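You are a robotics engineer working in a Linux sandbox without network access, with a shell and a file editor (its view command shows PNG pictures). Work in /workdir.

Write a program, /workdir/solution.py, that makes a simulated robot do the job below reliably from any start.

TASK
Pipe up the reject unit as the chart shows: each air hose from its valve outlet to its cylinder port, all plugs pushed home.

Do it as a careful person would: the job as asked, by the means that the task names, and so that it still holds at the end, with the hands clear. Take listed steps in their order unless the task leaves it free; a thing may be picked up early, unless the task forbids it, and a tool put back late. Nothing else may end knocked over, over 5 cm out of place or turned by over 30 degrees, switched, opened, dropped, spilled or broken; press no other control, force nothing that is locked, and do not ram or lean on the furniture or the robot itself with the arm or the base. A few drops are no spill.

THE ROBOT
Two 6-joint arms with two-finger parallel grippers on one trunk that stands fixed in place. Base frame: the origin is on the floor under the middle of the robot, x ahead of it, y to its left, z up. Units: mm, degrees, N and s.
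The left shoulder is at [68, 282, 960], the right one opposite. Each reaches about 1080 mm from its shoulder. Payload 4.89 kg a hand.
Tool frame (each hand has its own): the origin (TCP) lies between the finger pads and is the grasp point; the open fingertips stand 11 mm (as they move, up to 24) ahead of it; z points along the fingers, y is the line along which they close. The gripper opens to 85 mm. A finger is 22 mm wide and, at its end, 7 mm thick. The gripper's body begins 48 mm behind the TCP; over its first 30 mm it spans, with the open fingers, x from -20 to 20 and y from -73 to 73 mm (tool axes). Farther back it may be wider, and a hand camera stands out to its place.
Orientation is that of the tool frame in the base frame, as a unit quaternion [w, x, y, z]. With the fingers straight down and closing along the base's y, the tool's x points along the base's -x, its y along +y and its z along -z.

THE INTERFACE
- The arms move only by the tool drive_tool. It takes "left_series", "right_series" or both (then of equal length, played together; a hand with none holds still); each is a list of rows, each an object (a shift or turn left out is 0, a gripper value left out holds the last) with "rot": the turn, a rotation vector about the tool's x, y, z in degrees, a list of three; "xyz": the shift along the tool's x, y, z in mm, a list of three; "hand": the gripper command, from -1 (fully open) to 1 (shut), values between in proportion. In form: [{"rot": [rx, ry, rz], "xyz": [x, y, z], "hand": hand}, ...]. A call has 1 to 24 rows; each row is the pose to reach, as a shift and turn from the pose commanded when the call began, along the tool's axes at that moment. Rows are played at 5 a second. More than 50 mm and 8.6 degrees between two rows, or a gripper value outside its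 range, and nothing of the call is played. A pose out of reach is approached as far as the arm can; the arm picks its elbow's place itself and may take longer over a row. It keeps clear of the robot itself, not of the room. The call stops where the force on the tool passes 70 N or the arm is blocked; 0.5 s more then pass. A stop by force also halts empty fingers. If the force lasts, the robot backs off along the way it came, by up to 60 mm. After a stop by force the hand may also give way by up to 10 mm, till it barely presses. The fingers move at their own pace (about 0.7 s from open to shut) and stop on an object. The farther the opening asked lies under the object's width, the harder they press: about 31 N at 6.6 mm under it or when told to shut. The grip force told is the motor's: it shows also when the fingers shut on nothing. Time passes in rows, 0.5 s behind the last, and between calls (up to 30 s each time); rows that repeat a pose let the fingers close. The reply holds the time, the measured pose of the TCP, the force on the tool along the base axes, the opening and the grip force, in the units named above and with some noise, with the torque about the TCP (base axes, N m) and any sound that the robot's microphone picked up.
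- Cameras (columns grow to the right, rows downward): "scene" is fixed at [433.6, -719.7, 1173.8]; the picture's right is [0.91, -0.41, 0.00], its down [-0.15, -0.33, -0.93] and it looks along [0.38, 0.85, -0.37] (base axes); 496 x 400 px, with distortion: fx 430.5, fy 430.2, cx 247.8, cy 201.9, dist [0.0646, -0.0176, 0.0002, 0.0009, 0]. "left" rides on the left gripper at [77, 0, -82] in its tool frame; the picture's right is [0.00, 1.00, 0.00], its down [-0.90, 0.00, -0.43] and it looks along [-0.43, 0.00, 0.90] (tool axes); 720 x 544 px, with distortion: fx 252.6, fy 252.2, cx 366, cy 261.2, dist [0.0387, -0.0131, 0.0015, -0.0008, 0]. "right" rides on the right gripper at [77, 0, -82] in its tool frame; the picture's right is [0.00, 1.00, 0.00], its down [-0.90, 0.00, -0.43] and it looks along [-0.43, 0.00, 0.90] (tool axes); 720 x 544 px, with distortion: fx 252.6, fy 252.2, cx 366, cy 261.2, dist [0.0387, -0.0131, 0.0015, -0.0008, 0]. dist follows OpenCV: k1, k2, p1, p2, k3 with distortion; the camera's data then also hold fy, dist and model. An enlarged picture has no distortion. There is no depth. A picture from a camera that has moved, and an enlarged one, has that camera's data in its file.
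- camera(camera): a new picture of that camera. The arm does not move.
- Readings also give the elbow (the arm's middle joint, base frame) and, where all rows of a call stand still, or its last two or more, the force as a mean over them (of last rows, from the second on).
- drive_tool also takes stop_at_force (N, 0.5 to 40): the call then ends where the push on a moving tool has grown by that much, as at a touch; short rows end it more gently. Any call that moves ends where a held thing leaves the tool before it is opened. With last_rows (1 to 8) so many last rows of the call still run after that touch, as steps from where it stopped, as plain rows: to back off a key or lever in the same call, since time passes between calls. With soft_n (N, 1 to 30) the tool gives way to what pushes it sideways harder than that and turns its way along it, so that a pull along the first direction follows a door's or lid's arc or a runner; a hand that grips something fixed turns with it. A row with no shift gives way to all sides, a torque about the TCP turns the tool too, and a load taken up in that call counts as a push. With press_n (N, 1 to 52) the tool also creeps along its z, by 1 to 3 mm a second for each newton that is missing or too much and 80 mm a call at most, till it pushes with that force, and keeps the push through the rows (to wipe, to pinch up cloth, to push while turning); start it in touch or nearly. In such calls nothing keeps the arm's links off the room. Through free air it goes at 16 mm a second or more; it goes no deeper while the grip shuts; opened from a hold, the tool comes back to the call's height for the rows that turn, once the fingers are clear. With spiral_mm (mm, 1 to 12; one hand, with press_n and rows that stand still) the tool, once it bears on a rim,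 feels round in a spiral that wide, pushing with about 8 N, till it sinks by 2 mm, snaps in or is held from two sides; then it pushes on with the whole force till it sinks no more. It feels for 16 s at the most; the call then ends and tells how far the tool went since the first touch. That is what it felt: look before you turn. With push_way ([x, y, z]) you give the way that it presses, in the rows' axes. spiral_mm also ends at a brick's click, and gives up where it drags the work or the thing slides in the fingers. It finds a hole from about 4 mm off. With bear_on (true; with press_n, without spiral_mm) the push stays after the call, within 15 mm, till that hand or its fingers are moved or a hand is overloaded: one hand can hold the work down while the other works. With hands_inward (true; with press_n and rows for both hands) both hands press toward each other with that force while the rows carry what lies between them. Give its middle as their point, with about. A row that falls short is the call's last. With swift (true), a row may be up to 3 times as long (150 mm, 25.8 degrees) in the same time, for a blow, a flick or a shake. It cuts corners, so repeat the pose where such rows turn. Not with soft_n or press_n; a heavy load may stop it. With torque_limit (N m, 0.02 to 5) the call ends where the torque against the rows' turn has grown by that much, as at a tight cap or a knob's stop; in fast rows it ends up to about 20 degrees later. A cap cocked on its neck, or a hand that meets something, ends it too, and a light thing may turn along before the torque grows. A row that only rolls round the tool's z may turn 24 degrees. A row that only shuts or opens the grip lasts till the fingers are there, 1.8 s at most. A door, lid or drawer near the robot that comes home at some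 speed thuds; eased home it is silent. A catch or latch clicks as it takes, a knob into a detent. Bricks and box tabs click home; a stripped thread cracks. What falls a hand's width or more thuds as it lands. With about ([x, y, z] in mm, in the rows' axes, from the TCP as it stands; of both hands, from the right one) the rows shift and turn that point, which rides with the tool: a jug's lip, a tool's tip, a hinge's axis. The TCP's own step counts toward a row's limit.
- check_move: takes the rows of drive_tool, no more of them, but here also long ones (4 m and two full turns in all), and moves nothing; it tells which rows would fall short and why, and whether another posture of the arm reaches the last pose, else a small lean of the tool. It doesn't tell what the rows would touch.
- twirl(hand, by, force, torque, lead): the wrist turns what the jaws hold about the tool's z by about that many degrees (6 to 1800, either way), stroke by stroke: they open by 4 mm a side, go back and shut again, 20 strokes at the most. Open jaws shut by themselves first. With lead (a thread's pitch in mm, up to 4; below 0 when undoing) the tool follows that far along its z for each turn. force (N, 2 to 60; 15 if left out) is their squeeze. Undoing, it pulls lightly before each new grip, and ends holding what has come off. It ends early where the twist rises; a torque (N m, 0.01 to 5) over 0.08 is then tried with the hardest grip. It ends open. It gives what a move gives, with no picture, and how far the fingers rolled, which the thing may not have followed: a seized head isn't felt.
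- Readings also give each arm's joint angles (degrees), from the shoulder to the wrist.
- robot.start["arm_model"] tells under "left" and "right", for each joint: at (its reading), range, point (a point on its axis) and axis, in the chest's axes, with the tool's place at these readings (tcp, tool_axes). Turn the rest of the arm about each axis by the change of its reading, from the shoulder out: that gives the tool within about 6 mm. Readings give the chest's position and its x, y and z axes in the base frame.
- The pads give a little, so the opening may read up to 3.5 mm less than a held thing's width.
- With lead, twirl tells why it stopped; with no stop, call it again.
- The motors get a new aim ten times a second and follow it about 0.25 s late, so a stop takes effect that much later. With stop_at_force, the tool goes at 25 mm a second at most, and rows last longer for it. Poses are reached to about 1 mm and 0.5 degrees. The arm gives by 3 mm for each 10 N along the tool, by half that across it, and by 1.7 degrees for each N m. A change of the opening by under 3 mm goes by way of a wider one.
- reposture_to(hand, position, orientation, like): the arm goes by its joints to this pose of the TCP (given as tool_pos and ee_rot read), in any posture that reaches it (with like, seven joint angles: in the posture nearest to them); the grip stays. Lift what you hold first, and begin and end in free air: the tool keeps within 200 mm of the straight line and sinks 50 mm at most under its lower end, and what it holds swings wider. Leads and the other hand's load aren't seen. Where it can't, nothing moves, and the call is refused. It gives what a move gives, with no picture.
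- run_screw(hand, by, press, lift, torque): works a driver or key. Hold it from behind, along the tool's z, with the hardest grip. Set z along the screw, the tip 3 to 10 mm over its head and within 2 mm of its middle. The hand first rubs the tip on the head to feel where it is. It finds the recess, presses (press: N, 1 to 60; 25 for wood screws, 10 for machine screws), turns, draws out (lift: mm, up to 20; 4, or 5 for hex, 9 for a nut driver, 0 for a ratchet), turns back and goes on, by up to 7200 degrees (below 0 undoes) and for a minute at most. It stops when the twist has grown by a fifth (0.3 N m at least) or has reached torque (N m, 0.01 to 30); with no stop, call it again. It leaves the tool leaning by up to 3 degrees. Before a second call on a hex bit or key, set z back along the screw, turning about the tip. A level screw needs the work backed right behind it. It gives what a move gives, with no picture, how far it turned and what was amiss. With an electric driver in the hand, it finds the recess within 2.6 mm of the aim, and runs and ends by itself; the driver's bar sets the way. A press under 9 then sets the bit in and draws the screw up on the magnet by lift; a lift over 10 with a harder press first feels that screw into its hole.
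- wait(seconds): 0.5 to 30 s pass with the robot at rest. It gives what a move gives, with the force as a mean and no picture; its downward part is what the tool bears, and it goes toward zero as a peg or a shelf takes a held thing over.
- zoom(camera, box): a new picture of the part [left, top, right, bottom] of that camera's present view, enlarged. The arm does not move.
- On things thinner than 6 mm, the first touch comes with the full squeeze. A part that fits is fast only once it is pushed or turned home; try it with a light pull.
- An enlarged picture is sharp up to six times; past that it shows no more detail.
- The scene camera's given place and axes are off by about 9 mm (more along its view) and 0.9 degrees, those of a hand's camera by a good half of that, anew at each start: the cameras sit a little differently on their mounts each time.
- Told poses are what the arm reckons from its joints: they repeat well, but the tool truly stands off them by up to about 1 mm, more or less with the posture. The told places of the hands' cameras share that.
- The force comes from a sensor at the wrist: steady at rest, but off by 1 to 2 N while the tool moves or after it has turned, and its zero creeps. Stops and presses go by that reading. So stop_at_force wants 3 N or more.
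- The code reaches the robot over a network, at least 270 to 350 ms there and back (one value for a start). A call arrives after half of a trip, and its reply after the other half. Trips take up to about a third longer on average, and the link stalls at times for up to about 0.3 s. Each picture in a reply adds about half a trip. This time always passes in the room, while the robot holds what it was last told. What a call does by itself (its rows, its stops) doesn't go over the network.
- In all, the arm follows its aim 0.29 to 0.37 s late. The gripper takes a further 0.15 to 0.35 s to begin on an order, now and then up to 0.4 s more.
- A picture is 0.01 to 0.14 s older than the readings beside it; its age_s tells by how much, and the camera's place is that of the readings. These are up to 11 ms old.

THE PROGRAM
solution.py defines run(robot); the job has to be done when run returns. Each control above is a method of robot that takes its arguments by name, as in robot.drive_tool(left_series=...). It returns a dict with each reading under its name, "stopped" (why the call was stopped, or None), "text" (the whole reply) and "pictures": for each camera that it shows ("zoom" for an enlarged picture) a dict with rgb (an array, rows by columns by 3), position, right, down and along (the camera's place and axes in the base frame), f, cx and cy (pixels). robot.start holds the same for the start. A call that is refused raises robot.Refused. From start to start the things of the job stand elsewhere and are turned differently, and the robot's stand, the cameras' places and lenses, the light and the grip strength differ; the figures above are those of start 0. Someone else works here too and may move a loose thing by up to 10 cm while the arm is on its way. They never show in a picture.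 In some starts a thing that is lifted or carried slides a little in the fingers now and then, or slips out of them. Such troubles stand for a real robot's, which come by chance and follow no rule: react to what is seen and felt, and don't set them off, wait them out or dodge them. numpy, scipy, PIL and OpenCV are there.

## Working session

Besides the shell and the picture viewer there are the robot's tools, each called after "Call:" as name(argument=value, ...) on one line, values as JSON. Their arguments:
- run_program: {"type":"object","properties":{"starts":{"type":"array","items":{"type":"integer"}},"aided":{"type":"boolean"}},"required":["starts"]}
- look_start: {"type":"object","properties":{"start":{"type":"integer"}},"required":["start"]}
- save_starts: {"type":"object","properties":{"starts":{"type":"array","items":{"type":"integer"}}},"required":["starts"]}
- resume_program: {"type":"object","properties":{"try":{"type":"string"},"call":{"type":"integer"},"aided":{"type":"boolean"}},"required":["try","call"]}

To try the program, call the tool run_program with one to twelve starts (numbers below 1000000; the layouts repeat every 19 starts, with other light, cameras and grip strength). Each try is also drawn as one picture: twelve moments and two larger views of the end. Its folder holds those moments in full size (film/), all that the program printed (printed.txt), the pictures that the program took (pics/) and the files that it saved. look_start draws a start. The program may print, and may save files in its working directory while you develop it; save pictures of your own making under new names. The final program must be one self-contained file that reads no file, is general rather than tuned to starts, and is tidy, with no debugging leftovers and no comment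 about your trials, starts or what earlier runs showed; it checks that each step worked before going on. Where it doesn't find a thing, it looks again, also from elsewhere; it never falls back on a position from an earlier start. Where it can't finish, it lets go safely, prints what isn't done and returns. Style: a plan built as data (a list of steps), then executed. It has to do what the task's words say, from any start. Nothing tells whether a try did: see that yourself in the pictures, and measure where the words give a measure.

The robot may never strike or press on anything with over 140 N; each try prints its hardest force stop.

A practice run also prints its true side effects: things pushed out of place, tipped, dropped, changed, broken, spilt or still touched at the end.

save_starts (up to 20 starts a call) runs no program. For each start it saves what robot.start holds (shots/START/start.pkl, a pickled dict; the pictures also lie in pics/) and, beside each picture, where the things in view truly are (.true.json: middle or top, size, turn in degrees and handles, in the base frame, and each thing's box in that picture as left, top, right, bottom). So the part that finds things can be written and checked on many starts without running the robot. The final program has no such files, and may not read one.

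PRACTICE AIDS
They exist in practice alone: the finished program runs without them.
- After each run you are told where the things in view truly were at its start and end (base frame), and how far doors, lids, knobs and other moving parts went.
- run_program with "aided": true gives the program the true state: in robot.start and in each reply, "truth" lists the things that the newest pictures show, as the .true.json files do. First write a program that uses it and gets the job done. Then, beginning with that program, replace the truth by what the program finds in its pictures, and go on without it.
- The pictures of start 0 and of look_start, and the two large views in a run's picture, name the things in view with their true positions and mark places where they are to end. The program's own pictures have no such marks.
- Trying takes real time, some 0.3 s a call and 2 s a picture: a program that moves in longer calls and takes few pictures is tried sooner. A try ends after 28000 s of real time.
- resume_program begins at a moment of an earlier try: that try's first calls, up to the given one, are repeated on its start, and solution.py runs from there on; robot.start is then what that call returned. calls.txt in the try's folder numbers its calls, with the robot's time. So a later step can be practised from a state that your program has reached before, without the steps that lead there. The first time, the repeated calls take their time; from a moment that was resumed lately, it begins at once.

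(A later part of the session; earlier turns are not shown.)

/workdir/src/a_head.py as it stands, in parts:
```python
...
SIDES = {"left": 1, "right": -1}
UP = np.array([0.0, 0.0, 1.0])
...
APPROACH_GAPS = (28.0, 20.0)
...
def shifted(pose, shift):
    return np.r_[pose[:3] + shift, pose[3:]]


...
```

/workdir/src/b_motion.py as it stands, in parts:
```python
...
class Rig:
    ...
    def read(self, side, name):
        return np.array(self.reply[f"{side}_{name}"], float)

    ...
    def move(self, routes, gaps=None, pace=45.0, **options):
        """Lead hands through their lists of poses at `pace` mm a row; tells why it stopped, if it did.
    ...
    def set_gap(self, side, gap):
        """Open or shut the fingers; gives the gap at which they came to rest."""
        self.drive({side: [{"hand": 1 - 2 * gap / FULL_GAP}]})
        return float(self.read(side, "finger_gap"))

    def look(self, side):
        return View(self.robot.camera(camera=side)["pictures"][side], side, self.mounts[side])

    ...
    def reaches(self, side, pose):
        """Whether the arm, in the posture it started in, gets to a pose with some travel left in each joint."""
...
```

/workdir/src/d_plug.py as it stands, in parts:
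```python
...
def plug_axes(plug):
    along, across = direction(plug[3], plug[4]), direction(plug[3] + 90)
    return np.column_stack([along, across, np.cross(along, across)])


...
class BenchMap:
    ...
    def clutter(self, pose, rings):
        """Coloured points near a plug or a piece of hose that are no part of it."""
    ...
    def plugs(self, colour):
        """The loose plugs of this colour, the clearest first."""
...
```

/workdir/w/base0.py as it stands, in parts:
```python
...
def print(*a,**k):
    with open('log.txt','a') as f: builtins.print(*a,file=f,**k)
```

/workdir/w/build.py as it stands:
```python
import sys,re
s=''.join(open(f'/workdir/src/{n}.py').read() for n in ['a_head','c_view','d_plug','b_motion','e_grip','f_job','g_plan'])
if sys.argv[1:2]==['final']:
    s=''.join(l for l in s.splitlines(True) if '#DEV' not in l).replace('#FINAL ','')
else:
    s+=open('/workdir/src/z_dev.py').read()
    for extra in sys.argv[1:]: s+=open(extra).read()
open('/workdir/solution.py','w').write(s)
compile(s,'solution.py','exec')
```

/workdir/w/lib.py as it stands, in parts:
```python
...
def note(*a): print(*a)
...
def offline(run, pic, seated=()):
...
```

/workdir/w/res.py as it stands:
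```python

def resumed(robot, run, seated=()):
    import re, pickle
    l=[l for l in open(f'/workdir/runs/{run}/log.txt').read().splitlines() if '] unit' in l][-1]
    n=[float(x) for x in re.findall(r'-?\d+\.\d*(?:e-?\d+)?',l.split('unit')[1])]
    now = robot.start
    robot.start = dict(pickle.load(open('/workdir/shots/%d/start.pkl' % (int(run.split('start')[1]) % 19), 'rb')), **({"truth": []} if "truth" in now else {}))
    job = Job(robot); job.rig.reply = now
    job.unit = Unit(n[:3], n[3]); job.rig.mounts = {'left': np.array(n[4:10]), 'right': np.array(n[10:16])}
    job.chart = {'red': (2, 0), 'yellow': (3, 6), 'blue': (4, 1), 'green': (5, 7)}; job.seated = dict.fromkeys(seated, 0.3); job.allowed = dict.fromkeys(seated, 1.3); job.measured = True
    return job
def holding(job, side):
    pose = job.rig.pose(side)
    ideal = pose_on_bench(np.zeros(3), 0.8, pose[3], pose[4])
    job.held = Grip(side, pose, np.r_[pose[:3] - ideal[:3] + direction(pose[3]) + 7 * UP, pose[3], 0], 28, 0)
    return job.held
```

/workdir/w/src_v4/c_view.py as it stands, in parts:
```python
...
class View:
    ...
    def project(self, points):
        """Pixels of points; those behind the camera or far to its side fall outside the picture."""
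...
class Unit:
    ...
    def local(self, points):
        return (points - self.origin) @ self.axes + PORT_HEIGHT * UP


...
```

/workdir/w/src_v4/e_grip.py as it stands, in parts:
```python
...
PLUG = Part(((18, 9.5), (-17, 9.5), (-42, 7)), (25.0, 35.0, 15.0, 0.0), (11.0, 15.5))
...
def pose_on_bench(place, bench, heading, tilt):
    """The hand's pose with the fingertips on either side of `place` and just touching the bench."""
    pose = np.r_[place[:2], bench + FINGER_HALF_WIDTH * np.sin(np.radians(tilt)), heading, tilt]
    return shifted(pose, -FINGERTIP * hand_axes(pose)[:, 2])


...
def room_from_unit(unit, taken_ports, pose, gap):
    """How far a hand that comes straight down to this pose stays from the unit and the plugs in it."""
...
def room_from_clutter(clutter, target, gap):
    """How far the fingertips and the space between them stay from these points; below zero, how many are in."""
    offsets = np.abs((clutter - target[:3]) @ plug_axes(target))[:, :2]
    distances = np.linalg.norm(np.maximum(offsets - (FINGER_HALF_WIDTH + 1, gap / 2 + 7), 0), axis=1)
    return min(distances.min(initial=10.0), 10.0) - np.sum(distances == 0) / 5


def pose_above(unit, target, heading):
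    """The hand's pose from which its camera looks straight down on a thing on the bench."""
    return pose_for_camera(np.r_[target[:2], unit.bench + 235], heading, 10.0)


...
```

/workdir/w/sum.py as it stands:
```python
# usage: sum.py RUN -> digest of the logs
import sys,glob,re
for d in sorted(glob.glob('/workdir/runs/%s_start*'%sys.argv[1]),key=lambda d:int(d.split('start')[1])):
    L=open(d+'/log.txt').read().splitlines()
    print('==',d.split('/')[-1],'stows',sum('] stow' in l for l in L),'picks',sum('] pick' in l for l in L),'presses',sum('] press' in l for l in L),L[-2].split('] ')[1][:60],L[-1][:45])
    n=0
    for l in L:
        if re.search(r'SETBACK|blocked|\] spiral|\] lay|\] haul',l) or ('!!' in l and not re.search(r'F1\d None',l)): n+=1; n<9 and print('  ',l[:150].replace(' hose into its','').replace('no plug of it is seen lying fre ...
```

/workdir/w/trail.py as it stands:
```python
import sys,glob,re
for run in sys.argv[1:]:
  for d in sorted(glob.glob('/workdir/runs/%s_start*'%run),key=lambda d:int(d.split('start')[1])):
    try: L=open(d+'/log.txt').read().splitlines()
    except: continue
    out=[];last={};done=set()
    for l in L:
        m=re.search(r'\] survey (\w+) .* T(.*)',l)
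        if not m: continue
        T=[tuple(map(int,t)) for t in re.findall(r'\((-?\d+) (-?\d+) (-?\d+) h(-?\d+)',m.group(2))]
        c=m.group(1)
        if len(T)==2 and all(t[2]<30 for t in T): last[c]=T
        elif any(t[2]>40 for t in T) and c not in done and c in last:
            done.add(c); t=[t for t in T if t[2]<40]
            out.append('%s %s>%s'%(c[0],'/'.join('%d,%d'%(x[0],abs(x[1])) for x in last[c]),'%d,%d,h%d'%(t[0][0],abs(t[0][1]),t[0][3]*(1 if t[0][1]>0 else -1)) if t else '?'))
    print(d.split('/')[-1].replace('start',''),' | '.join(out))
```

Call:
run_program(starts=[38,39,40,42,43,45,47,49,51,53], aided=true)

```text
start 38: the program ran to its end; ended at 802 s after 299 calls; force stops 0; side effects: none; picture: runs/031_start38/film.png
truly, at the start (base frame, mm): red air hose middle [779.0, 389.0, 743.0]; red hose plug middle [794.0, 274.0, 747.0], turned -162.0 degrees; red hose plug middle [836.0, 288.0, 747.0], turned -162.0 degrees; yellow air hose middle [689.0, 189.0, 743.0]; yellow hose plug middle [725.0, 79.0, 747.0], turned -151.0 degrees; yellow hose plug middle [763.0, 100.0, 747.0], turned -151.0 degrees; blue air hose middle [807.0, -234.0, 743.0]; blue hose plug middle [798.0, -118.0, 747.0], turned -7.0 degrees; blue hose plug middle [842.0, -123.0, 747.0], turned -7.0 degrees; green air hose middle [673.0, -290.0, 743.0]; green hose plug middle [689.0, -175.0, 747.0], turned -19.0 degrees; green hose plug middle [731.0, -190.0, 747.0], turned -19.0 degrees
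truly, at the end (base frame, mm): red air hose middle [745.0, 204.0, 764.0]; red hose plug middle [850.0, 125.0, 788.0], turned -90.0 degrees; red hose plug middle [850.0, 290.0, 788.0], turned -90.0 degrees; yellow air hose middle [764.0, -15.0, 765.0]; yellow hose plug middle [850.0, 75.0, 788.0], turned -90.0 degrees; yellow hose plug middle [850.0, -110.0, 788.0], turned -90.0 degrees; blue air hose middle [764.0, 117.0, 764.0]; blue hose plug middle [850.0, 25.0, 788.0], turned -90.0 degrees; blue hose plug middle [850.0, 210.0, 788.0], turned -90.0 degrees; green air hose middle [745.0, -104.0, 764.0]; green hose plug middle [850.0, -25.0, 788.0], turned -90.0 degrees; green hose plug middle [850.0, -190.0, 788.0], turned -90.0 degrees
Done: all hoses are connected and all plugs are home.

start 39: the program ran to its end; ended at 826 s after 307 calls; force stops 0; side effects: none; picture: runs/031_start39/film.png
truly, at the start (base frame, mm): red air hose middle [814.0, 198.0, 743.0]; red hose plug middle [798.0, 83.0, 747.0], turned -177.0 degrees; red hose plug middle [842.0, 85.0, 747.0], turned -177.0 degrees; yellow air hose middle [737.0, 247.0, 743.0]; yellow hose plug middle [677.0, 147.0, 747.0], turned 160.0 degrees; yellow hose plug middle [718.0, 132.0, 747.0], turned 160.0 degrees; blue air hose middle [845.0, -148.0, 765.0]; blue hose plug middle [794.0, -53.0, 747.0], turned 21.0 degrees; blue hose plug middle [835.0, -37.0, 747.0], turned 21.0 degrees; green air hose middle [747.0, -317.0, 743.0]; green hose plug middle [696.0, -212.0, 747.0], turned 15.0 degrees; green hose plug middle [739.0, -201.0, 747.0], turned 15.0 degrees
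truly, at the end (base frame, mm): red air hose middle [744.0, 154.0, 765.0]; red hose plug middle [850.0, 75.0, 788.0], turned -90.0 degrees; red hose plug middle [850.0, 240.0, 788.0], turned -90.0 degrees; yellow air hose middle [767.0, -67.0, 772.0]; yellow hose plug middle [850.0, -160.0, 788.0], turned 90.0 degrees; yellow hose plug middle [850.0, 25.0, 788.0], turned -90.0 degrees; blue air hose middle [771.0, 68.0, 771.0]; blue hose plug middle [850.0, 160.0, 788.0], turned 93.0 degrees; blue hose plug middle [850.0, -25.0, 788.0], turned -90.0 degrees; green air hose middle [750.0, -157.0, 774.0]; green hose plug middle [850.0, -240.0, 788.0], turned -91.0 degrees; green hose plug middle [850.0, -75.0, 788.0], turned -90.0 degrees
plug the blue hose into its valve outlet: row 1 steps farther than a row can; nothing moved
plug the yellow hose into its valve outlet: the plug is not seen flush in its port
Done: all hoses are connected and all plugs are home.

start 40: the program ran to its end; ended at 783 s after 284 calls; force stops 0; side effects: none; picture: runs/031_start40/film.png
truly, at the start (base frame, mm): red air hose middle [665.0, 224.0, 743.0]; red hose plug middle [678.0, 108.0, 747.0], turned -163.0 degrees; red hose plug middle [719.0, 121.0, 747.0], turned -163.0 degrees; yellow air hose middle [791.0, 358.0, 743.0]; yellow hose plug middle [746.0, 251.0, 747.0], turned 168.0 degrees; yellow hose plug middle [789.0, 242.0, 747.0], turned 168.0 degrees; blue air hose middle [766.0, -161.0, 743.0]; blue hose plug middle [739.0, -48.0, 747.0], turned 1.0 degrees; blue hose plug middle [783.0, -45.0, 747.0], turned 2.0 degrees; green air hose middle [730.0, -262.0, 743.0]; green hose plug middle [679.0, -159.0, 747.0], turned 17.0 degrees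; green hose plug middle [720.0, -146.0, 747.0], turned 10.0 degrees
truly, at the end (base frame, mm): red air hose middle [696.0, 163.0, 767.0]; red hose plug middle [799.0, 240.0, 787.0], turned 89.0 degrees; red hose plug middle [800.0, 75.0, 788.0], turned -90.0 degrees; yellow air hose middle [716.0, -70.0, 771.0]; yellow hose plug middle [800.0, -160.0, 788.0], turned 90.0 degrees; yellow hose plug middle [799.0, 25.0, 787.0], turned -89.0 degrees; blue air hose middle [713.0, 67.0, 765.0]; blue hose plug middle [800.0, -25.0, 788.0], turned -90.0 degrees; blue hose plug middle [800.0, 160.0, 788.0], turned -90.0 degrees; green air hose middle [696.0, -161.0, 771.0]; green hose plug middle [800.0, -240.0, 788.0], turned 91.0 degrees; green hose plug middle [800.0, -75.0, 788.0], turned -90.0 degrees
Done: all hoses are connected and all plugs are home.

start 42: the program ran to its end; ended at 783 s after 284 calls; force stops 0; side effects: none; picture: runs/031_start42/film.png
truly, at the start (base frame, mm): red air hose middle [796.0, 215.0, 743.0]; red hose plug middle [786.0, 100.0, 747.0], turned -178.0 degrees; red hose plug middle [829.0, 103.0, 747.0], turned -173.0 degrees; yellow air hose middle [712.0, 305.0, 743.0]; yellow hose plug middle [687.0, 188.0, 747.0], turned 177.0 degrees; yellow hose plug middle [729.0, 194.0, 747.0], turned 175.0 degrees; blue air hose middle [739.0, -199.0, 743.0]; blue hose plug middle [781.0, -90.0, 747.0], turned -32.0 degrees; blue hose plug middle [818.0, -114.0, 747.0], turned -32.0 degrees; green air hose middle [690.0, -258.0, 744.0]; green hose plug middle [678.0, -142.0, 747.0], turned -6.0 degrees; green hose plug middle [722.0, -147.0, 747.0], turned -6.0 degrees
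truly, at the end (base frame, mm): red air hose middle [745.0, 155.0, 764.0]; red hose plug middle [850.0, 75.0, 788.0], turned -90.0 degrees; red hose plug middle [850.0, 240.0, 788.0], turned -90.0 degrees; yellow air hose middle [762.0, -66.0, 767.0]; yellow hose plug middle [850.0, 25.0, 788.0], turned -90.0 degrees; yellow hose plug middle [850.0, -160.0, 788.0], turned -90.0 degrees; blue air hose middle [764.0, 67.0, 764.0]; blue hose plug middle [850.0, -25.0, 788.0], turned -90.0 degrees; blue hose plug middle [850.0, 160.0, 788.0], turned -90.0 degrees; green air hose middle [751.0, -160.0, 773.0]; green hose plug middle [850.0, -240.0, 788.0], turned -91.0 degrees; green hose plug middle [850.0, -75.0, 788.0], turned -90.0 degrees
Done: all hoses are connected and all plugs are home.

start 43: the program ran to its end; ended at 1029 s after 446 calls; force stops 0; side effects: yellow hose a on the floor; yellow hose b on the floor; picture: runs/031_start43/film.png
truly, at the start (base frame, mm): red air hose middle [677.0, 75.0, 744.0]; red hose plug middle [623.0, -27.0, 747.0], turned 165.0 degrees; red hose plug middle [664.0, -41.0, 747.0], turned 162.0 degrees; yellow air hose middle [699.0, 137.0, 743.0]; yellow hose plug middle [670.0, 27.0, 747.0], turned 176.0 degrees; yellow hose plug middle [709.0, 20.0, 747.0], turned 172.0 degrees; blue air hose middle [711.0, -244.0, 743.0]; blue hose plug middle [630.0, -160.0, 747.0], turned 35.0 degrees; blue hose plug middle [667.0, -136.0, 747.0], turned 32.0 degrees; green air hose middle [746.0, -368.0, 744.0]; green hose plug middle [671.0, -274.0, 747.0], turned 30.0 degrees; green hose plug middle [727.0, -254.0, 747.0], turned 21.0 degrees
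truly, at the end (base frame, mm): red air hose middle [697.0, 64.0, 769.0]; red hose plug middle [800.0, 140.0, 788.0], turned 91.0 degrees; red hose plug middle [800.0, -25.0, 788.0], turned -90.0 degrees; yellow air hose middle [523.0, -108.0, 13.0]; yellow hose plug middle [541.0, -238.0, 7.0], turned -9.0 degrees; yellow hose plug middle [406.0, -161.0, 7.0], turned 149.0 degrees; blue air hose middle [713.0, -33.0, 765.0]; blue hose plug middle [800.0, -125.0, 788.0], turned -90.0 degrees; blue hose plug middle [800.0, 60.0, 788.0], turned -89.0 degrees; green air hose middle [696.0, -256.0, 763.0]; green hose plug middle [800.0, -175.0, 788.0], turned -90.0 degrees; green hose plug middle [800.0, -340.0, 788.0], turned -90.0 degrees
plug the yellow hose into its cylinder port: row 1 steps farther than a row can; nothing moved
plug the yellow hose into its valve outlet: the yellow hose is not in sight
plug the yellow hose into its valve outlet: the yellow hose is not in sight
plug the yellow hose into its valve outlet: the yellow hose is not in sight
plug the yellow hose into its valve outlet: the yellow hose is not in sight
plug the yellow hose into its valve outlet: the yellow hose is not in sight
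plug the yellow hose into its cylinder port: the yellow hose is not in sight
plug the yellow hose into its cylinder port: the yellow hose is not in sight
plug the yellow hose into its cylinder port: the yellow hose is not in sight
plug the yellow hose into its cylinder port: the yellow hose is not in sight
plug the yellow hose into its cylinder port: the yellow hose is not in sight
Not done: plug the yellow hose into its valve outlet; plug the yellow hose into its cylinder port

start 45: the program ran to its end; ended at 770 s after 284 calls; force stops 0; side effects: none; picture: runs/031_start45/film.png
truly, at the start (base frame, mm): red air hose middle [834.0, 270.0, 743.0]; red hose plug middle [779.0, 169.0, 747.0], turned 160.0 degrees; red hose plug middle [819.0, 154.0, 747.0], turned 160.0 degrees; yellow air hose middle [727.0, 180.0, 743.0]; yellow hose plug middle [732.0, 63.0, 747.0], turned -167.0 degrees; yellow hose plug middle [774.0, 73.0, 747.0], turned -167.0 degrees; blue air hose middle [741.0, -183.0, 743.0]; blue hose plug middle [661.0, -93.0, 747.0], turned 16.0 degrees; blue hose plug middle [703.0, -82.0, 747.0], turned 16.0 degrees; green air hose middle [714.0, -346.0, 743.0]; green hose plug middle [699.0, -231.0, 747.0], turned -3.0 degrees; green hose plug middle [743.0, -234.0, 747.0], turned -3.0 degrees
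truly, at the end (base frame, mm): red air hose middle [745.0, 153.0, 764.0]; red hose plug middle [850.0, 75.0, 788.0], turned -90.0 degrees; red hose plug middle [850.0, 240.0, 788.0], turned -90.0 degrees; yellow air hose middle [763.0, -67.0, 767.0]; yellow hose plug middle [850.0, 25.0, 788.0], turned -90.0 degrees; yellow hose plug middle [850.0, -160.0, 788.0], turned -90.0 degrees; blue air hose middle [764.0, 69.0, 764.0]; blue hose plug middle [850.0, -25.0, 788.0], turned -90.0 degrees; blue hose plug middle [850.0, 160.0, 788.0], turned -90.0 degrees; green air hose middle [750.0, -162.0, 772.0]; green hose plug middle [850.0, -240.0, 788.0], turned -93.0 degrees; green hose plug middle [850.0, -75.0, 787.0], turned -90.0 degrees
Done: all hoses are connected and all plugs are home.

start 47: the program ran to its end; ended at 756 s after 287 calls; force stops 0; side effects: none; picture: runs/031_start47/film.png
truly, at the start (base frame, mm): red air hose middle [807.0, 336.0, 743.0]; red hose plug middle [744.0, 242.0, 747.0], turned 151.0 degrees; red hose plug middle [782.0, 221.0, 747.0], turned 151.0 degrees; yellow air hose middle [649.0, 228.0, 743.0]; yellow hose plug middle [689.0, 119.0, 747.0], turned -149.0 degrees; yellow hose plug middle [727.0, 141.0, 747.0], turned -149.0 degrees; blue air hose middle [674.0, -149.0, 743.0]; blue hose plug middle [701.0, -36.0, 747.0], turned -24.0 degrees; blue hose plug middle [742.0, -54.0, 747.0], turned -25.0 degrees; green air hose middle [651.0, -258.0, 744.0]; green hose plug middle [674.0, -144.0, 747.0], turned -20.0 degrees; green hose plug middle [714.0, -161.0, 747.0], turned -22.0 degrees
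truly, at the end (base frame, mm): red air hose middle [696.0, 150.0, 764.0]; red hose plug middle [800.0, 75.0, 788.0], turned -90.0 degrees; red hose plug middle [800.0, 240.0, 788.0], turned -90.0 degrees; yellow air hose middle [712.0, -66.0, 766.0]; yellow hose plug middle [799.0, 25.0, 787.0], turned -89.0 degrees; yellow hose plug middle [800.0, -160.0, 788.0], turned -90.0 degrees; blue air hose middle [714.0, 67.0, 764.0]; blue hose plug middle [800.0, -25.0, 788.0], turned -90.0 degrees; blue hose plug middle [800.0, 160.0, 788.0], turned -90.0 degrees; green air hose middle [697.0, -163.0, 770.0]; green hose plug middle [800.0, -240.0, 788.0], turned 90.0 degrees; green hose plug middle [800.0, -75.0, 788.0], turned -90.0 degrees
Done: all hoses are connected and all plugs are home.

start 49: the program ran to its end; ended at 837 s after 307 calls; force stops 0; side effects: none; picture: runs/031_start49/film.png
truly, at the start (base frame, mm): red air hose middle [775.0, 109.0, 743.0]; red hose plug middle [731.0, 1.0, 747.0], turned 168.0 degrees; red hose plug middle [773.0, -8.0, 747.0], turned 168.0 degrees; yellow air hose middle [715.0, 190.0, 743.0]; yellow hose plug middle [688.0, 77.0, 747.0], turned 177.0 degrees; yellow hose plug middle [732.0, 74.0, 747.0], turned 177.0 degrees; blue air hose middle [705.0, -260.0, 744.0]; blue hose plug middle [748.0, -149.0, 747.0], turned -30.0 degrees; blue hose plug middle [783.0, -177.0, 747.0], turned -34.0 degrees; green air hose middle [726.0, -282.0, 745.0]; green hose plug middle [645.0, -199.0, 747.0], turned 33.0 degrees; green hose plug middle [682.0, -173.0, 747.0], turned 35.0 degrees
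truly, at the end (base frame, mm): red air hose middle [698.0, 114.0, 769.0]; red hose plug middle [800.0, 190.0, 788.0], turned 90.0 degrees; red hose plug middle [800.0, 25.0, 788.0], turned -90.0 degrees; yellow air hose middle [712.0, -115.0, 767.0]; yellow hose plug middle [800.0, -25.0, 788.0], turned -90.0 degrees; yellow hose plug middle [800.0, -210.0, 787.0], turned -91.0 degrees; blue air hose middle [713.0, 17.0, 765.0]; blue hose plug middle [800.0, 110.0, 788.0], turned 90.0 degrees; blue hose plug middle [800.0, -74.0, 788.0], turned 89.0 degrees; green air hose middle [698.0, -213.0, 771.0]; green hose plug middle [800.0, -290.0, 788.0], turned 91.0 degrees; green hose plug middle [800.0, -125.0, 788.0], turned -90.0 degrees
Done: all hoses are connected and all plugs are home.

start 51: the program ran to its end; ended at 995 s after 450 calls; force stops 0; side effects: yellow hose a on the floor; yellow hose b on the floor; picture: runs/031_start51/film.png
truly, at the start (base frame, mm): red air hose middle [768.0, 109.0, 743.0]; red hose plug middle [726.0, 0.0, 747.0], turned 170.0 degrees; red hose plug middle [769.0, -8.0, 747.0], turned 170.0 degrees; yellow air hose middle [605.0, 239.0, 743.0]; yellow hose plug middle [641.0, 128.0, 747.0], turned -151.0 degrees; yellow hose plug middle [679.0, 149.0, 747.0], turned -151.0 degrees; blue air hose middle [731.0, -275.0, 743.0]; blue hose plug middle [695.0, -164.0, 747.0], turned 7.0 degrees; blue hose plug middle [738.0, -159.0, 747.0], turned 7.0 degrees; green air hose middle [607.0, -339.0, 743.0]; green hose plug middle [613.0, -223.0, 747.0], turned -14.0 degrees; green hose plug middle [656.0, -234.0, 747.0], turned -14.0 degrees
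truly, at the end (base frame, mm): red air hose middle [697.0, 64.0, 769.0]; red hose plug middle [799.0, 140.0, 789.0], turned 91.0 degrees; red hose plug middle [800.0, -25.0, 788.0], turned -90.0 degrees; yellow air hose middle [423.0, -84.0, 12.0]; yellow hose plug middle [341.0, -166.0, 7.0], turned -67.0 degrees; yellow hose plug middle [301.0, -93.0, 7.0], turned -54.0 degrees; blue air hose middle [713.0, -33.0, 765.0]; blue hose plug middle [800.0, -125.0, 788.0], turned -90.0 degrees; blue hose plug middle [800.0, 60.0, 788.0], turned -90.0 degrees; green air hose middle [696.0, -255.0, 763.0]; green hose plug middle [800.0, -175.0, 788.0], turned -90.0 degrees; green hose plug middle [800.0, -340.0, 788.0], turned -90.0 degrees
plug the yellow hose into its cylinder port: row 1 steps farther than a row can; nothing moved
plug the yellow hose into its valve outlet: no piece of the hose is seen lying free
plug the yellow hose into its valve outlet: the yellow hose is not in sight
plug the yellow hose into its valve outlet: the yellow hose is not in sight
plug the yellow hose into its valve outlet: the yellow hose is not in sight
plug the yellow hose into its valve outlet: the yellow hose is not in sight
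plug the yellow hose into its cylinder port: no piece of the hose is seen lying free
plug the yellow hose into its cylinder port: the yellow hose is not in sight
plug the yellow hose into its cylinder port: the yellow hose is not in sight
plug the yellow hose into its cylinder port: the yellow hose is not in sight
plug the yellow hose into its cylinder port: the yellow hose is not in sight
Not done: plug the yellow hose into its valve outlet; plug the yellow hose into its cylinder port

start 53: the program ran to its end; ended at 1461 s after 567 calls; force stops 0; side effects: none; picture: runs/031_start53/film.png
truly, at the start (base frame, mm): red air hose middle [775.0, 95.0, 743.0]; red hose plug middle [727.0, -11.0, 747.0], turned 166.0 degrees; red hose plug middle [769.0, -22.0, 747.0], turned 166.0 degrees; yellow air hose middle [665.0, 84.0, 743.0]; yellow hose plug middle [643.0, -30.0, 747.0], turned 180.0 degrees; yellow hose plug middle [687.0, -31.0, 747.0], turned 180.0 degrees; blue air hose middle [720.0, -283.0, 746.0]; blue hose plug middle [698.0, -166.0, 747.0], turned -16.0 degrees; blue hose plug middle [740.0, -178.0, 747.0], turned -16.0 degrees; green air hose middle [747.0, -362.0, 743.0]; green hose plug middle [685.0, -264.0, 747.0], turned 21.0 degrees; green hose plug middle [727.0, -248.0, 747.0], turned 21.0 degrees
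truly, at the end (base frame, mm): red air hose middle [695.0, 53.0, 766.0]; red hose plug middle [800.0, -25.0, 788.0], turned -90.0 degrees; red hose plug middle [800.0, 140.0, 788.0], turned -90.0 degrees; yellow air hose middle [693.0, -361.0, 748.0]; yellow hose plug middle [779.0, -370.0, 747.0], turned -113.0 degrees; yellow hose plug middle [763.0, -432.0, 747.0], turned -30.0 degrees; blue air hose middle [716.0, -41.0, 776.0]; blue hose plug middle [799.0, 59.0, 788.0], turned 95.0 degrees; blue hose plug middle [799.0, -125.0, 788.0], turned -90.0 degrees; green air hose middle [698.0, -264.0, 769.0]; green hose plug middle [800.0, -340.0, 788.0], turned 91.0 degrees; green hose plug middle [800.0, -175.0, 788.0], turned -89.0 degrees
plug the yellow hose into its cylinder port: row 1 steps farther than a row can; nothing moved
plug the yellow hose into its valve outlet: no piece of the hose is seen lying free
plug the yellow hose into its valve outlet: no piece of the hose is seen lying free
plug the yellow hose into its valve outlet: no piece of the hose is seen lying free
plug the yellow hose into its valve outlet: no piece of the hose is seen lying free
plug the yellow hose into its valve outlet: no piece of the hose is seen lying free
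plug the yellow hose into its cylinder port: no piece of the hose is seen lying free
plug the yellow hose into its cylinder port: no piece of the hose is seen lying free
plug the yellow hose into its cylinder port: no piece of the hose is seen lying free
plug the yellow hose into its cylinder port: no piece of the hose is seen lying free
plug the yellow hose into its cylinder port: no piece of the hose is seen lying free
plug the green hose into its cylinder port: the plug is not seen flush in its port
plug the green hose into its cylinder port: the plug is not seen flush in its port
plug the green hose into its cylinder port: the plug is not seen flush in its port
plug the green hose into its cylinder port: the plug is not seen flush in its port
plug the green hose into its cylinder port: the plug is not seen flush in its port
plug the green hose into its cylinder port: the plug is not seen flush in its port
Not done: plug the yellow hose into its valve outlet; plug the yellow hose into its cylinder port; plug the green hose into its cylinder port
```

```bash
cd /workdir; python3 w/sum.py 031;  python3 w/trail.py 031
```

```text
== 031_start38 stows 3 picks 9 presses 8 END [] [299 t802 p348] real 1358 cpu 53
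   [130 t347 p160] lay [-90.9 155.6  43. ] 57.724355685422374
== 031_start39 stows 3 picks 9 presses 8 END [] [307 t826 p357] real 1375 cpu 55
   [108 t280 p131] SETBACK plug the blue valve outlet row 1 steps farther than a row can; nothing moved
   [188 t515 p230] SETBACK plug the yellow valve outlet the plug is not seen flush in its port
== 031_start40 stows 3 picks 8 presses 8 END [] [284 t782 p332] real 1343 cpu 51
== 031_start42 stows 3 picks 8 presses 8 END [] [284 t782 p335] real 1360 cpu 50
== 031_start43 stows 3 picks 8 presses 7 END ['plug the yellow hose into its valve outlet', 'plug the [446 t1029 p501] real 1672 cpu 85
   [180 t506 p218] lay [ -90.7 -156.1   43.3] -57.724355685422374
   [188 t528 p231] blocked -
   [193 t548 p231] !! F2 pop None
   [197 t559 p231] SETBACK plug the yellow cylinder port row 1 steps farther than a row can; nothing moved
   [200 t563 p231] !! F2 thud, thud None
   [217 t587 p262] blocked -
   [217 t587 p262] SETBACK plug the yellow valve outlet the yellow hose is not in sight
   [231 t606 p277] blocked -
== 031_start45 stows 3 picks 8 presses 8 END [] [284 t770 p331] real 1354 cpu 53
   [97 t257 p125] !! F23 None None
   [99 t262 p127] !! F23 None None
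   [101 t264 p130] !! F23 None None
== 031_start47 stows 3 picks 8 presses 8 END [] [287 t756 p336] real 1265 cpu 50
== 031_start49 stows 4 picks 8 presses 8 END [] [307 t837 p356] real 1472 cpu 56
   [193 t519 p235] blocked -
== 031_start51 stows 3 picks 8 presses 7 END ['plug the yellow hose into its valve outlet', 'plug the [450 t995 p502] real 1647 cpu 84
   [179 t487 p215] lay [ -91.1 -155.4   43.3] -57.724355685422374
   [187 t509 p228] blocked -
   [192 t527 p228] !! F1 pop None
   [196 t538 p228] SETBACK plug the yellow cylinder port row 1 steps farther than a row can; nothing moved
   [199 t542 p228] !! F1 thud, thud, thud None
   [216 t564 p259] blocked -
   [218 t567 p261] SETBACK plug the yellow valve outlet no piece of the hose is seen lying free
   [232 t585 p275] blocked -
== 031_start53 stows 4 picks 8 presses 13 END ['plug the yellow hose into its valve outlet', 'plug the [567 t1461 p626] real 2349 cpu 134
   [178 t498 p214] lay [ -90.9 -155.6   43.2] -57.724355685422374
   [186 t520 p227] blocked -
   [191 t541 p227] !! F1 pop None
   [195 t552 p227] SETBACK plug the yellow cylinder port row 1 steps farther than a row can; nothing moved
   [198 t556 p227] !! F1 thud None
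   [207 t570 p250] blocked -
   [264 t774 p312] blocked -
   [264 t774 p312] SETBACK plug the yellow valve outlet no piece of the hose is seen lying free
031_38 b -65,168/-21,173>-110,269,h59 | y -87,546/-154,546>-108,268,h61 | r 42,529/-32,556>-107,319,h63 | g 42,572/-44,582>-109,317,h64
031_39 b -95,44/-100,73>-117,303,h-89 | y -59,526/-131,557>-117,266,h-109 | r 67,523/-21,556>-105,320,h66 | g 56,526/-25,554>-122,255,h80
031_40 b -74,47/-30,44>-109,262,h55 | y -75,538/-144,552>-120,279,h-103 | r 33,536/-48,552>-115,322,h-115 | g 58,525/-28,553>-127,305,h-109
031_42 b -81,90/-45,114>-113,252,h56 | y -72,536/-143,555>-104,255,h58 | r 48,526/-18,558>-105,322,h61 | g 55,525/-31,552>-126,260,h82
031_43 b -183,60/-146,36>-109,269,h59 | y -70,540/-150,552>-121,265,h-109 | r 63,522/-23,556>-119,320,h-109 | g 50,526/-22,554>-108,320,h62
031_45 b -202,93/-160,82>-97,265,h74 | y -66,535/-152,555>-93,255,h54 | r 52,539/25,559>-106,323,h68 | g 41,533/-35,549>-128,262,h82
031_47 b -112,36/-71,54>-109,271,h60 | y -73,541/-157,557>-108,259,h61 | r 49,527/-18,560>-110,298,h50 | g 44,532/-42,550>-124,307,h-110
031_49 b -81,97/-49,114>-124,305,h-112 | y -75,537/-141,554>-108,267,h62 | r 54,533/-25,560>-122,311,h-107 | g 52,521/-23,559>-123,302,h-104
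031_51 b -118,64/-75,59>-109,270,h59 | y -83,544/-155,550>-117,267,h-107 | r 47,533/-32,557>-117,326,h-114 | g 33,540/-39,546>-108,320,h63
031_53 b -112,67/-70,90>-147,228,h-128 | y -76,537/-146,552>-122,268,h-106 | r 47,527/18,559>-109,298,h60 | g 51,524/-19,556>-168,263,h-107
```

```bash
cd /workdir && for s in 43 51 38; do grep -A2 '] lay' runs/031_start$s/log.txt | cut -c1-150; done; grep -B7 -A3 -m1 SETBACK runs/031_start39/log.txt | cut -c1-170; grep -B4 -A3 'not seen flush' runs/031_start39/log.txt | cut -c1-170; grep -B3 -A3 F23 runs/031_start45/log.txt | cut -c1-150;  grep -B1 -A4 blocked runs/031_start49/log.txt | cut -c1-150; grep shortf runs/031_start53/log.txt | tail -7 | cut -c1-130; python3 w/maps.py 031_start43@6:8 031_start39@3:7 031_start49@7:9 031_start53@-1:
```

```text
[180 t506 p218] lay [ -90.7 -156.1   43.3] -57.724355685422374
[188 t528 p231] survey yellow [([ -88., -149.,  -63.])] T(-87 -149 9 h114 t80) (-13 25 48 h0 t90)
[188 t528 p231] blocked no plug of it is seen lying free
[179 t487 p215] lay [ -91.1 -155.4   43.3] -57.724355685422374
[187 t509 p228] survey yellow [([ -89., -149.,  -63.])] T(-88 -149 9 h114 t80) (-13 25 48 h0 t90)
[187 t509 p228] blocked no plug of it is seen lying free
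[130 t347 p160] lay [-90.9 155.6  43. ] 57.724355685422374
[138 t369 p174] survey blue [([-87., 159.,  73.])] T(-13 -25 48 h0 t90) (-87 163 7 h73 t90)
[142 t381 p178] pick left tilt 25.0 gap 28.0 merit 36.1 fill 0.94 top (-1.1 -0.5 -0.0 h-0 p-0/0) both (-0.9 -0.5 -0.9 h-1 p5/0)
[76 t189 p095] stow red -47 161 [ -0. 520.] 165 200
[87 t234 p115] edge [-57.] T(66 521 7 h81 t90) (-21 556 7 h76 t90)
[93 t246 p123] room ['T(67 523 7 h81 t90) (-21 556 7 h76 t90)', 'T(-59 526 7 h79 t90) (-131 557 7 h74 t90)', 'T(56 -526 7 h-83 t90) (-25 -554 7 h-79 t90)', 'T(-69 -53 7 h
[96 t249 p126] survey blue [([-28., -38., 112.]), ([-69., -54., 111.])] T(-69 -53 7 h111 t90) (-28 -37 7 h111 t90)
[100 t261 p131] pick right tilt 0.0 gap 28.0 merit 30.3 fill 0.98 top (-0.5 -0.2 -0.0 h1 p0/0) both (-0.4 0.0 0.0 h0 p3/0)
[104 t269 p131] touch True 0.1 raised 0.0 gap 13.6 44.4
[104 t269 p131] lift blue [-28.1 -38.5   7.1] [-100. -295.    0.]
[108 t280 p131] SETBACK plug the blue hose into its valve outlet row 1 steps farther than a row can; nothing moved
[113 t298 p131] shortfalls {}
[116 t301 p149] survey blue [([-96., -43.,  -0.]), ([-102.,  -71.,  -12.])] T(-95 -44 7 h0 t90) (-100 -73 7 h-12 t90)
[120 t312 p154] pick right tilt 25.0 gap 20.0 merit 22.4 fill 0.97 top (0.2 0.3 0.0 h0 p-0/0) both (0.3 0.4 -0.6 h-0 p5/0)
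[172 t456 p208] lift yellow [-62.9 524.5   7. ] [-100.  295.    0.]
[181 t502 p208] felt [-7.4 -0.3 -0.5]
[182 t506 p208] press [-13.7   0.5   0.9] [837.   25.2 808.3] True 3
[188 t515 p230] shortfalls {1: (0.4), 3: (1.3), 4: (0.5)}
[188 t515 p230] SETBACK plug the yellow hose into its valve outlet the plug is not seen flush in its port
[191 t518 p233] shortfalls {1: (0.4), 3: (1.2), 4: (0.5)}
[194 t522 p236] survey yellow [([-121.,  266.,   71.])] T(-117 266 7 h-109 t90) (-13 25 48 h0 t91)
[198 t533 p241] pick left tilt 25.0 gap 28.0 merit 36.1 fill 0.98 top (-1.4 1.8 0.0 h180 p-0/0) both (-1.2 1.8 0.5 h180 p1/0)
[93 t246 p122] room ['T(52 539 8 h81 t90) (25 559 8 h72 t90)', 'T(-66 535 8 h84 t90) (-152 555 8 h80 t90)', 'T(41 -533 8 h-89 t90) (-35 -549 8 h-78 t9
[94 t248 p122] !! F12 None None
[96 t248 p125] survey blue [([-202.,  -95.,  106.]), ([-159.,  -87.,  106.])] T(-202 -93 8 h106 t90) (-160 -82 8 h106 t90)
[97 t257 p125] !! F23 None None
[99 t262 p127] !! F23 None None
[100 t262 p130] pick right tilt 25.0 gap 28.0 merit 36.1 fill 0.96 top (-1.2 1.4 -1.0 h0 p-0/0) both (-1.1 1.2 -1.0 h-0 p1/0)
[101 t264 p130] !! F23 None None
[104 t270 p130] touch True -0.1 raised 0.0 gap 14.0 30.4
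[104 t270 p130] lift blue [-158.9  -86.5    7. ] [-100. -295.    0.]
[113 t316 p130] felt [-5.7 -0.2  0. ]
[193 t519 p235] survey red [([ 44., 531.,  87.]), ([ 27., 554.,  76.])] T(44 532 7 h87 t90) (27 555 7 h76 t90)
[193 t519 p235] blocked no plug of it is seen lying free
[195 t524 p237] hose red left [-17.6 356. ] [-14.6   0. ] 28.0 30
[200 t534 p237] touch True -0.3 raised 0.0 gap 2.6 35.0
[200 t534 p237] stow red 18 469 [  0. 520.] -10 200
[210 t573 p252] edge [-57.] T(50 526 7 h86 t90) (-25 558 7 h80 t90)
[512 t1350 p571] shortfalls {0: (0.3), 1: (0.6), 2: (0.2), 3: None, 4: (0.5), 5: (0.2), 7: (4.9)}
[517 t1357 p576] shortfalls {0: (0.1), 1: (0.5), 2: (0.4), 3: None, 4: (0.6), 5: (0.3), 7: (5.2)}
[530 t1385 p589] shortfalls {0: (-0.1), 1: (0.5), 2: (0.3), 3: None, 4: (0.6), 5: (0.3), 7: (5.0)}
[535 t1392 p594] shortfalls {0: (0.1), 1: (0.6), 2: (0.3), 3: None, 4: (0.6), 5: (0.3), 7: (5.0)}
[548 t1420 p608] shortfalls {0: (0.2), 1: (0.6), 2: (0.2), 3: None, 4: (0.6), 5: (0.3), 7: (5.1)}
[553 t1426 p613] shortfalls {0: (0.2), 1: (0.5), 2: (0.3), 3: None, 4: (0.5), 5: (0.3), 7: (5.3)}
[566 t1455 p626] shortfalls {0: (0.2), 1: (0.6), 2: (0.2), 3: None, 4: (0.6), 5: (0.3), 7: (5.1)}
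```

View /workdir/w/m.png

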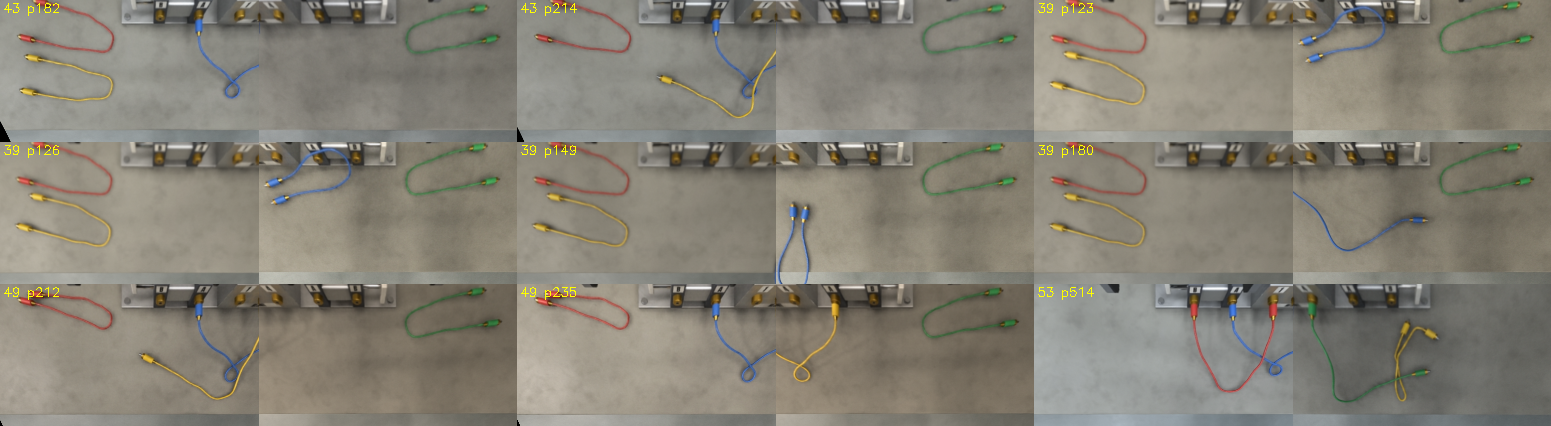

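```bash
cd /workdir && cat > w/t9.py <<'E'
exec(open('/workdir/w/lib.py').read())
job=offline('031_start43',231,(1,3,4)); rig,unit=job.rig,job.unit
p=job.map.plugs('yellow')[0]; cl=job.map.clutter(p,PLUG.outline)
print(len(cl),[room_from_clutter(cl,p,g) for g in APPROACH_GAPS])
o=((cl-p[:3])@plug_axes(p))[:,:2]; print(o[(abs(o[:,0])<12)&(abs(o[:,1])<21)][::6].round())
for t in PLUG.tilts:
    pose=pose_on_bench(p[:3],unit.bench,p[3],t); print(t,room_from_unit(unit,job.seated,pose,28),[[rig.reaches(s,q) for q in (pose,shifted(pose,130*UP),pose_above(unit,p,p[3]))] for s in SIDES])
ims=[]
for f,v in zip(('230_left','231_right'),job.map.views):
    c=v.project(p[:3]).astype(int); im=cv2.imread(f'runs/031_start43/pics/{f}.png'); ims.append(cv2.resize(im[max(c[1]-110,0):c[1]+60,c[0]-85:c[0]+85][::-1,::-1],(425,425)))
ims.append(cv2.resize(cv2.imread('runs/031_start53/pics/626_zoom.png')[::-1,::-1],(562,425)))
cv2.imwrite('w/a.png',np.hstack(ims))
E
python3 w/t9.py; ls runs/031_start53/pics | tail -8 | tr '\n' ' '
```

```text
182 [np.float64(-1.2), np.float64(-1.2)]
[[-11.  11.]]
25.0 37.15880582540032 [[True, True, False], [True, True, True]]
35.0 28.02658339188638 [[True, True, False], [True, True, True]]
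15.0 41.61978170550054 [[True, True, False], [True, True, True]]
0.0 28.13612559708288 [[False, False, False], [True, True, True]]
613_zoom.json 613_zoom.png 623_zoom.json 623_zoom.png 624_zoom.json 624_zoom.png 626_zoom.json 626_zoom.png Traceback (most recent call last):
  File "/workdir/w/t9.py", line 10, in <module>
    c=v.project(p[:3]).astype(int); im=cv2.imread(f'runs/031_start43/pics/{f}.png'); ims.append(cv2.resize(im[max(c[1]-110,0):c[1]+60,c[0]-85:c[0]+85][::-1,::-1],(425,425)))
                                                                                                ~~~~~~~~~~^^^^^^^^^^^^^^^^^^^^^^^^^^^^^^^^^^^^^^^^^^^^^^^^^^^^^^^^^^^^^^^^^^
cv2.error: OpenCV(4.12.0) /io/opencv/modules/imgproc/src/resize.cpp:4208: error: (-215:Assertion failed) !ssize.empty() in function 'resize'
```

View /workdir/w/a.png

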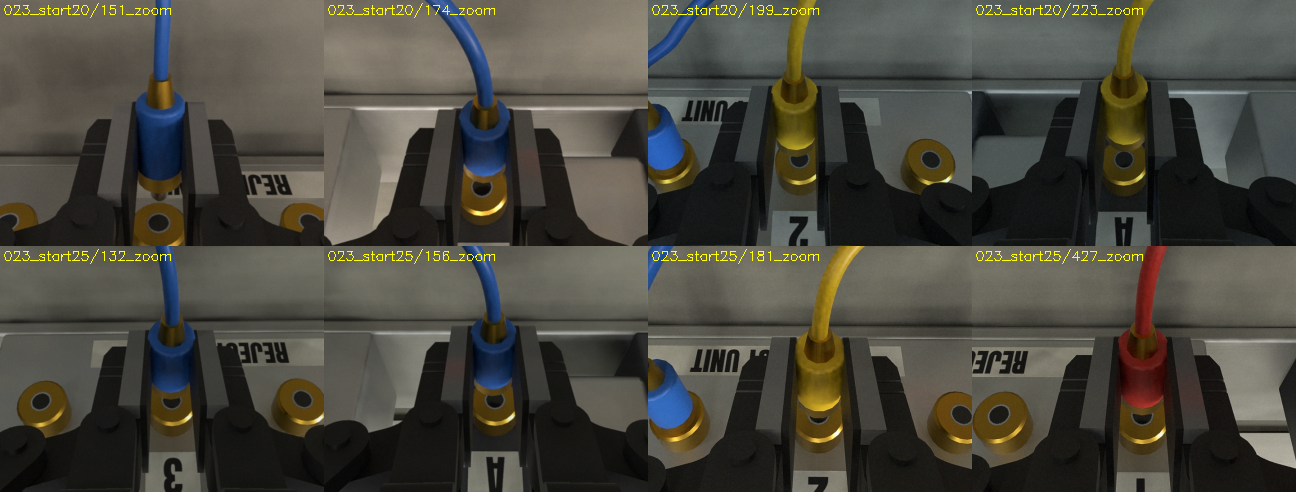

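```bash
cd /workdir && cat > w/x1.py <<'E'

def _run(robot):
    job = resumed(robot, '031_start45'); rig, unit = job.rig, job.unit
    def show(t): note(t, *[(unit.local(rig.pose(s)[:3]).round(), rig.pose(s)[3:].round(), rig.read(s, 'force'), rig.read(s,'wrist_torque')) for s in SIDES])
    show('now'); rig.reply = robot.wait(seconds=1); show('waited')
    robot.camera(camera='scene'); rig.look('left')
    rig.move({'left': [shifted(rig.pose('left'), 60 * UP)]}); show('left up')
    rig.move({'right': [shifted(rig.pose('right'), 60 * UP)]}); show('right up')
    rig.set_gap('left', 40); rig.set_gap('right', 60); show('gap')
E
python3 w/build.py w/res.py w/x1.py; for d in runs/031*; do echo -n "${d##*start}:$(grep -c '!! F1. None' $d/log.txt) "; done; cat > w/t9.py <<'E'
exec(open('/workdir/w/lib.py').read())
rig=offline('031_start43',231).rig
for t in (0,25,45,60):
  print(t,{y:max([x for x in range(600,1200,10) if rig.reaches('left',np.r_[x,y,1245,0,t*1.]) ],default=0) for y in (-300,-200,-100,0,200,400,620)}, min(x for x in range(300,1200,10) if rig.reaches('left',np.r_[x,300,1245,0,t*1.])))
E
python3 w/t9.py
```

```text
38:3 39:0 40:0 42:0 43:2 45:47 47:0 49:3 51:3 53:3 0 {-300: 0, -200: 0, -100: 0, 0: 640, 200: 740, 400: 780, 620: 750} 300
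25 {-300: 0, -200: 0, -100: 710, 0: 790, 200: 890, 400: 920, 620: 890} 300
45 {-300: 0, -200: 720, -100: 820, 0: 900, 200: 980, 400: 1010, 620: 990} 300
60 {-300: 640, -200: 780, -100: 880, 0: 950, 200: 1030, 400: 1070, 620: 1040} 330
```

Call:
resume_program(try="031_start45", call=97)

```text
start 45: the program ran to its end; ended at 266 s after 7 calls; force stops 0; side effects: none; picture: runs/032_start45/film.png
truly, at the start (base frame, mm): red air hose middle [834.0, 270.0, 743.0]; red hose plug middle [779.0, 169.0, 747.0], turned 160.0 degrees; red hose plug middle [819.0, 154.0, 747.0], turned 160.0 degrees; yellow air hose middle [727.0, 180.0, 743.0]; yellow hose plug middle [732.0, 63.0, 747.0], turned -167.0 degrees; yellow hose plug middle [774.0, 73.0, 747.0], turned -167.0 degrees; blue air hose middle [741.0, -183.0, 743.0]; blue hose plug middle [661.0, -93.0, 747.0], turned 16.0 degrees; blue hose plug middle [703.0, -82.0, 747.0], turned 16.0 degrees; green air hose middle [714.0, -346.0, 743.0]; green hose plug middle [699.0, -231.0, 747.0], turned -3.0 degrees; green hose plug middle [743.0, -234.0, 747.0], turned -3.0 degrees
truly, at the end (base frame, mm): red air hose middle [869.0, 440.0, 743.0]; red hose plug middle [914.0, 539.0, 747.0], turned -9.0 degrees; red hose plug middle [887.0, 559.0, 747.0], turned -18.0 degrees; yellow air hose middle [734.0, 433.0, 743.0]; yellow hose plug middle [796.0, 535.0, 747.0], turned -6.0 degrees; yellow hose plug middle [710.0, 555.0, 747.0], turned -10.0 degrees; blue air hose middle [741.0, -183.0, 743.0]; blue hose plug middle [661.0, -93.0, 747.0], turned 16.0 degrees; blue hose plug middle [703.0, -82.0, 747.0], turned 16.0 degrees; green air hose middle [852.0, -429.0, 743.0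]; green hose plug middle [904.0, -533.0, 747.0], turned -179.0 degrees
```

```bash
cd /workdir && cat runs/032*/log.txt | grep -v '!!' | sed 's/  */ /g' | cut -c1-250
```

```text
[0 t0 p] now (([-231., 480., 320.]), ([ 0., -0.]), ([2.9, 1.8, 0.9]), ([-0.4, 0.4, -0. ])) (([-226., -8., 169.]), ([106., 10.]), ([ 12.1, 12.2, -15.1]), ([-1.2, 2. , 0.3]))
[1 t259 p] waited (([-231., 480., 320.]), ([ 0., -0.]), ([3. , 2.1, 0.9]), ([-0.4, 0.5, -0. ])) (([-226., -9., 169.]), ([106., 10.]), ([ 12.2, 11.9, -15.2]), ([-1.2, 2. , 0.4]))
[4 t261 p131] left up (([-231., 480., 380.]), ([0., 0.]), ([3.1, 2.1, 1. ]), ([-0.4, 0.5, -0. ])) (([-226., -8., 169.]), ([106., 10.]), ([ 12.3, 12. , -15.3]), ([-1.1, 2. , 0.3]))
[5 t263 p131] right up (([-231., 480., 380.]), ([ 0., -0.]), ([2.8, 2.3, 0.9]), ([-0.4, 0.4, -0. ])) (([-226., -8., 229.]), ([106., 10.]), ([ 12.5, 12.5, -15.7]), ([-1.2, 2.1, 0.3]))
[7 t266 p131] gap (([-231., 480., 380.]), ([0., 0.]), ([3.2, 2.4, 1.1]), ([-0.4, 0.5, -0. ])) (([-226., -8., 229.]), ([106., 10.]), ([ 12.5, 12.1, -15.6]), ([-1.2, 2.1, 0.4]))
[7 t266 p131] real 11 cpu 1
```

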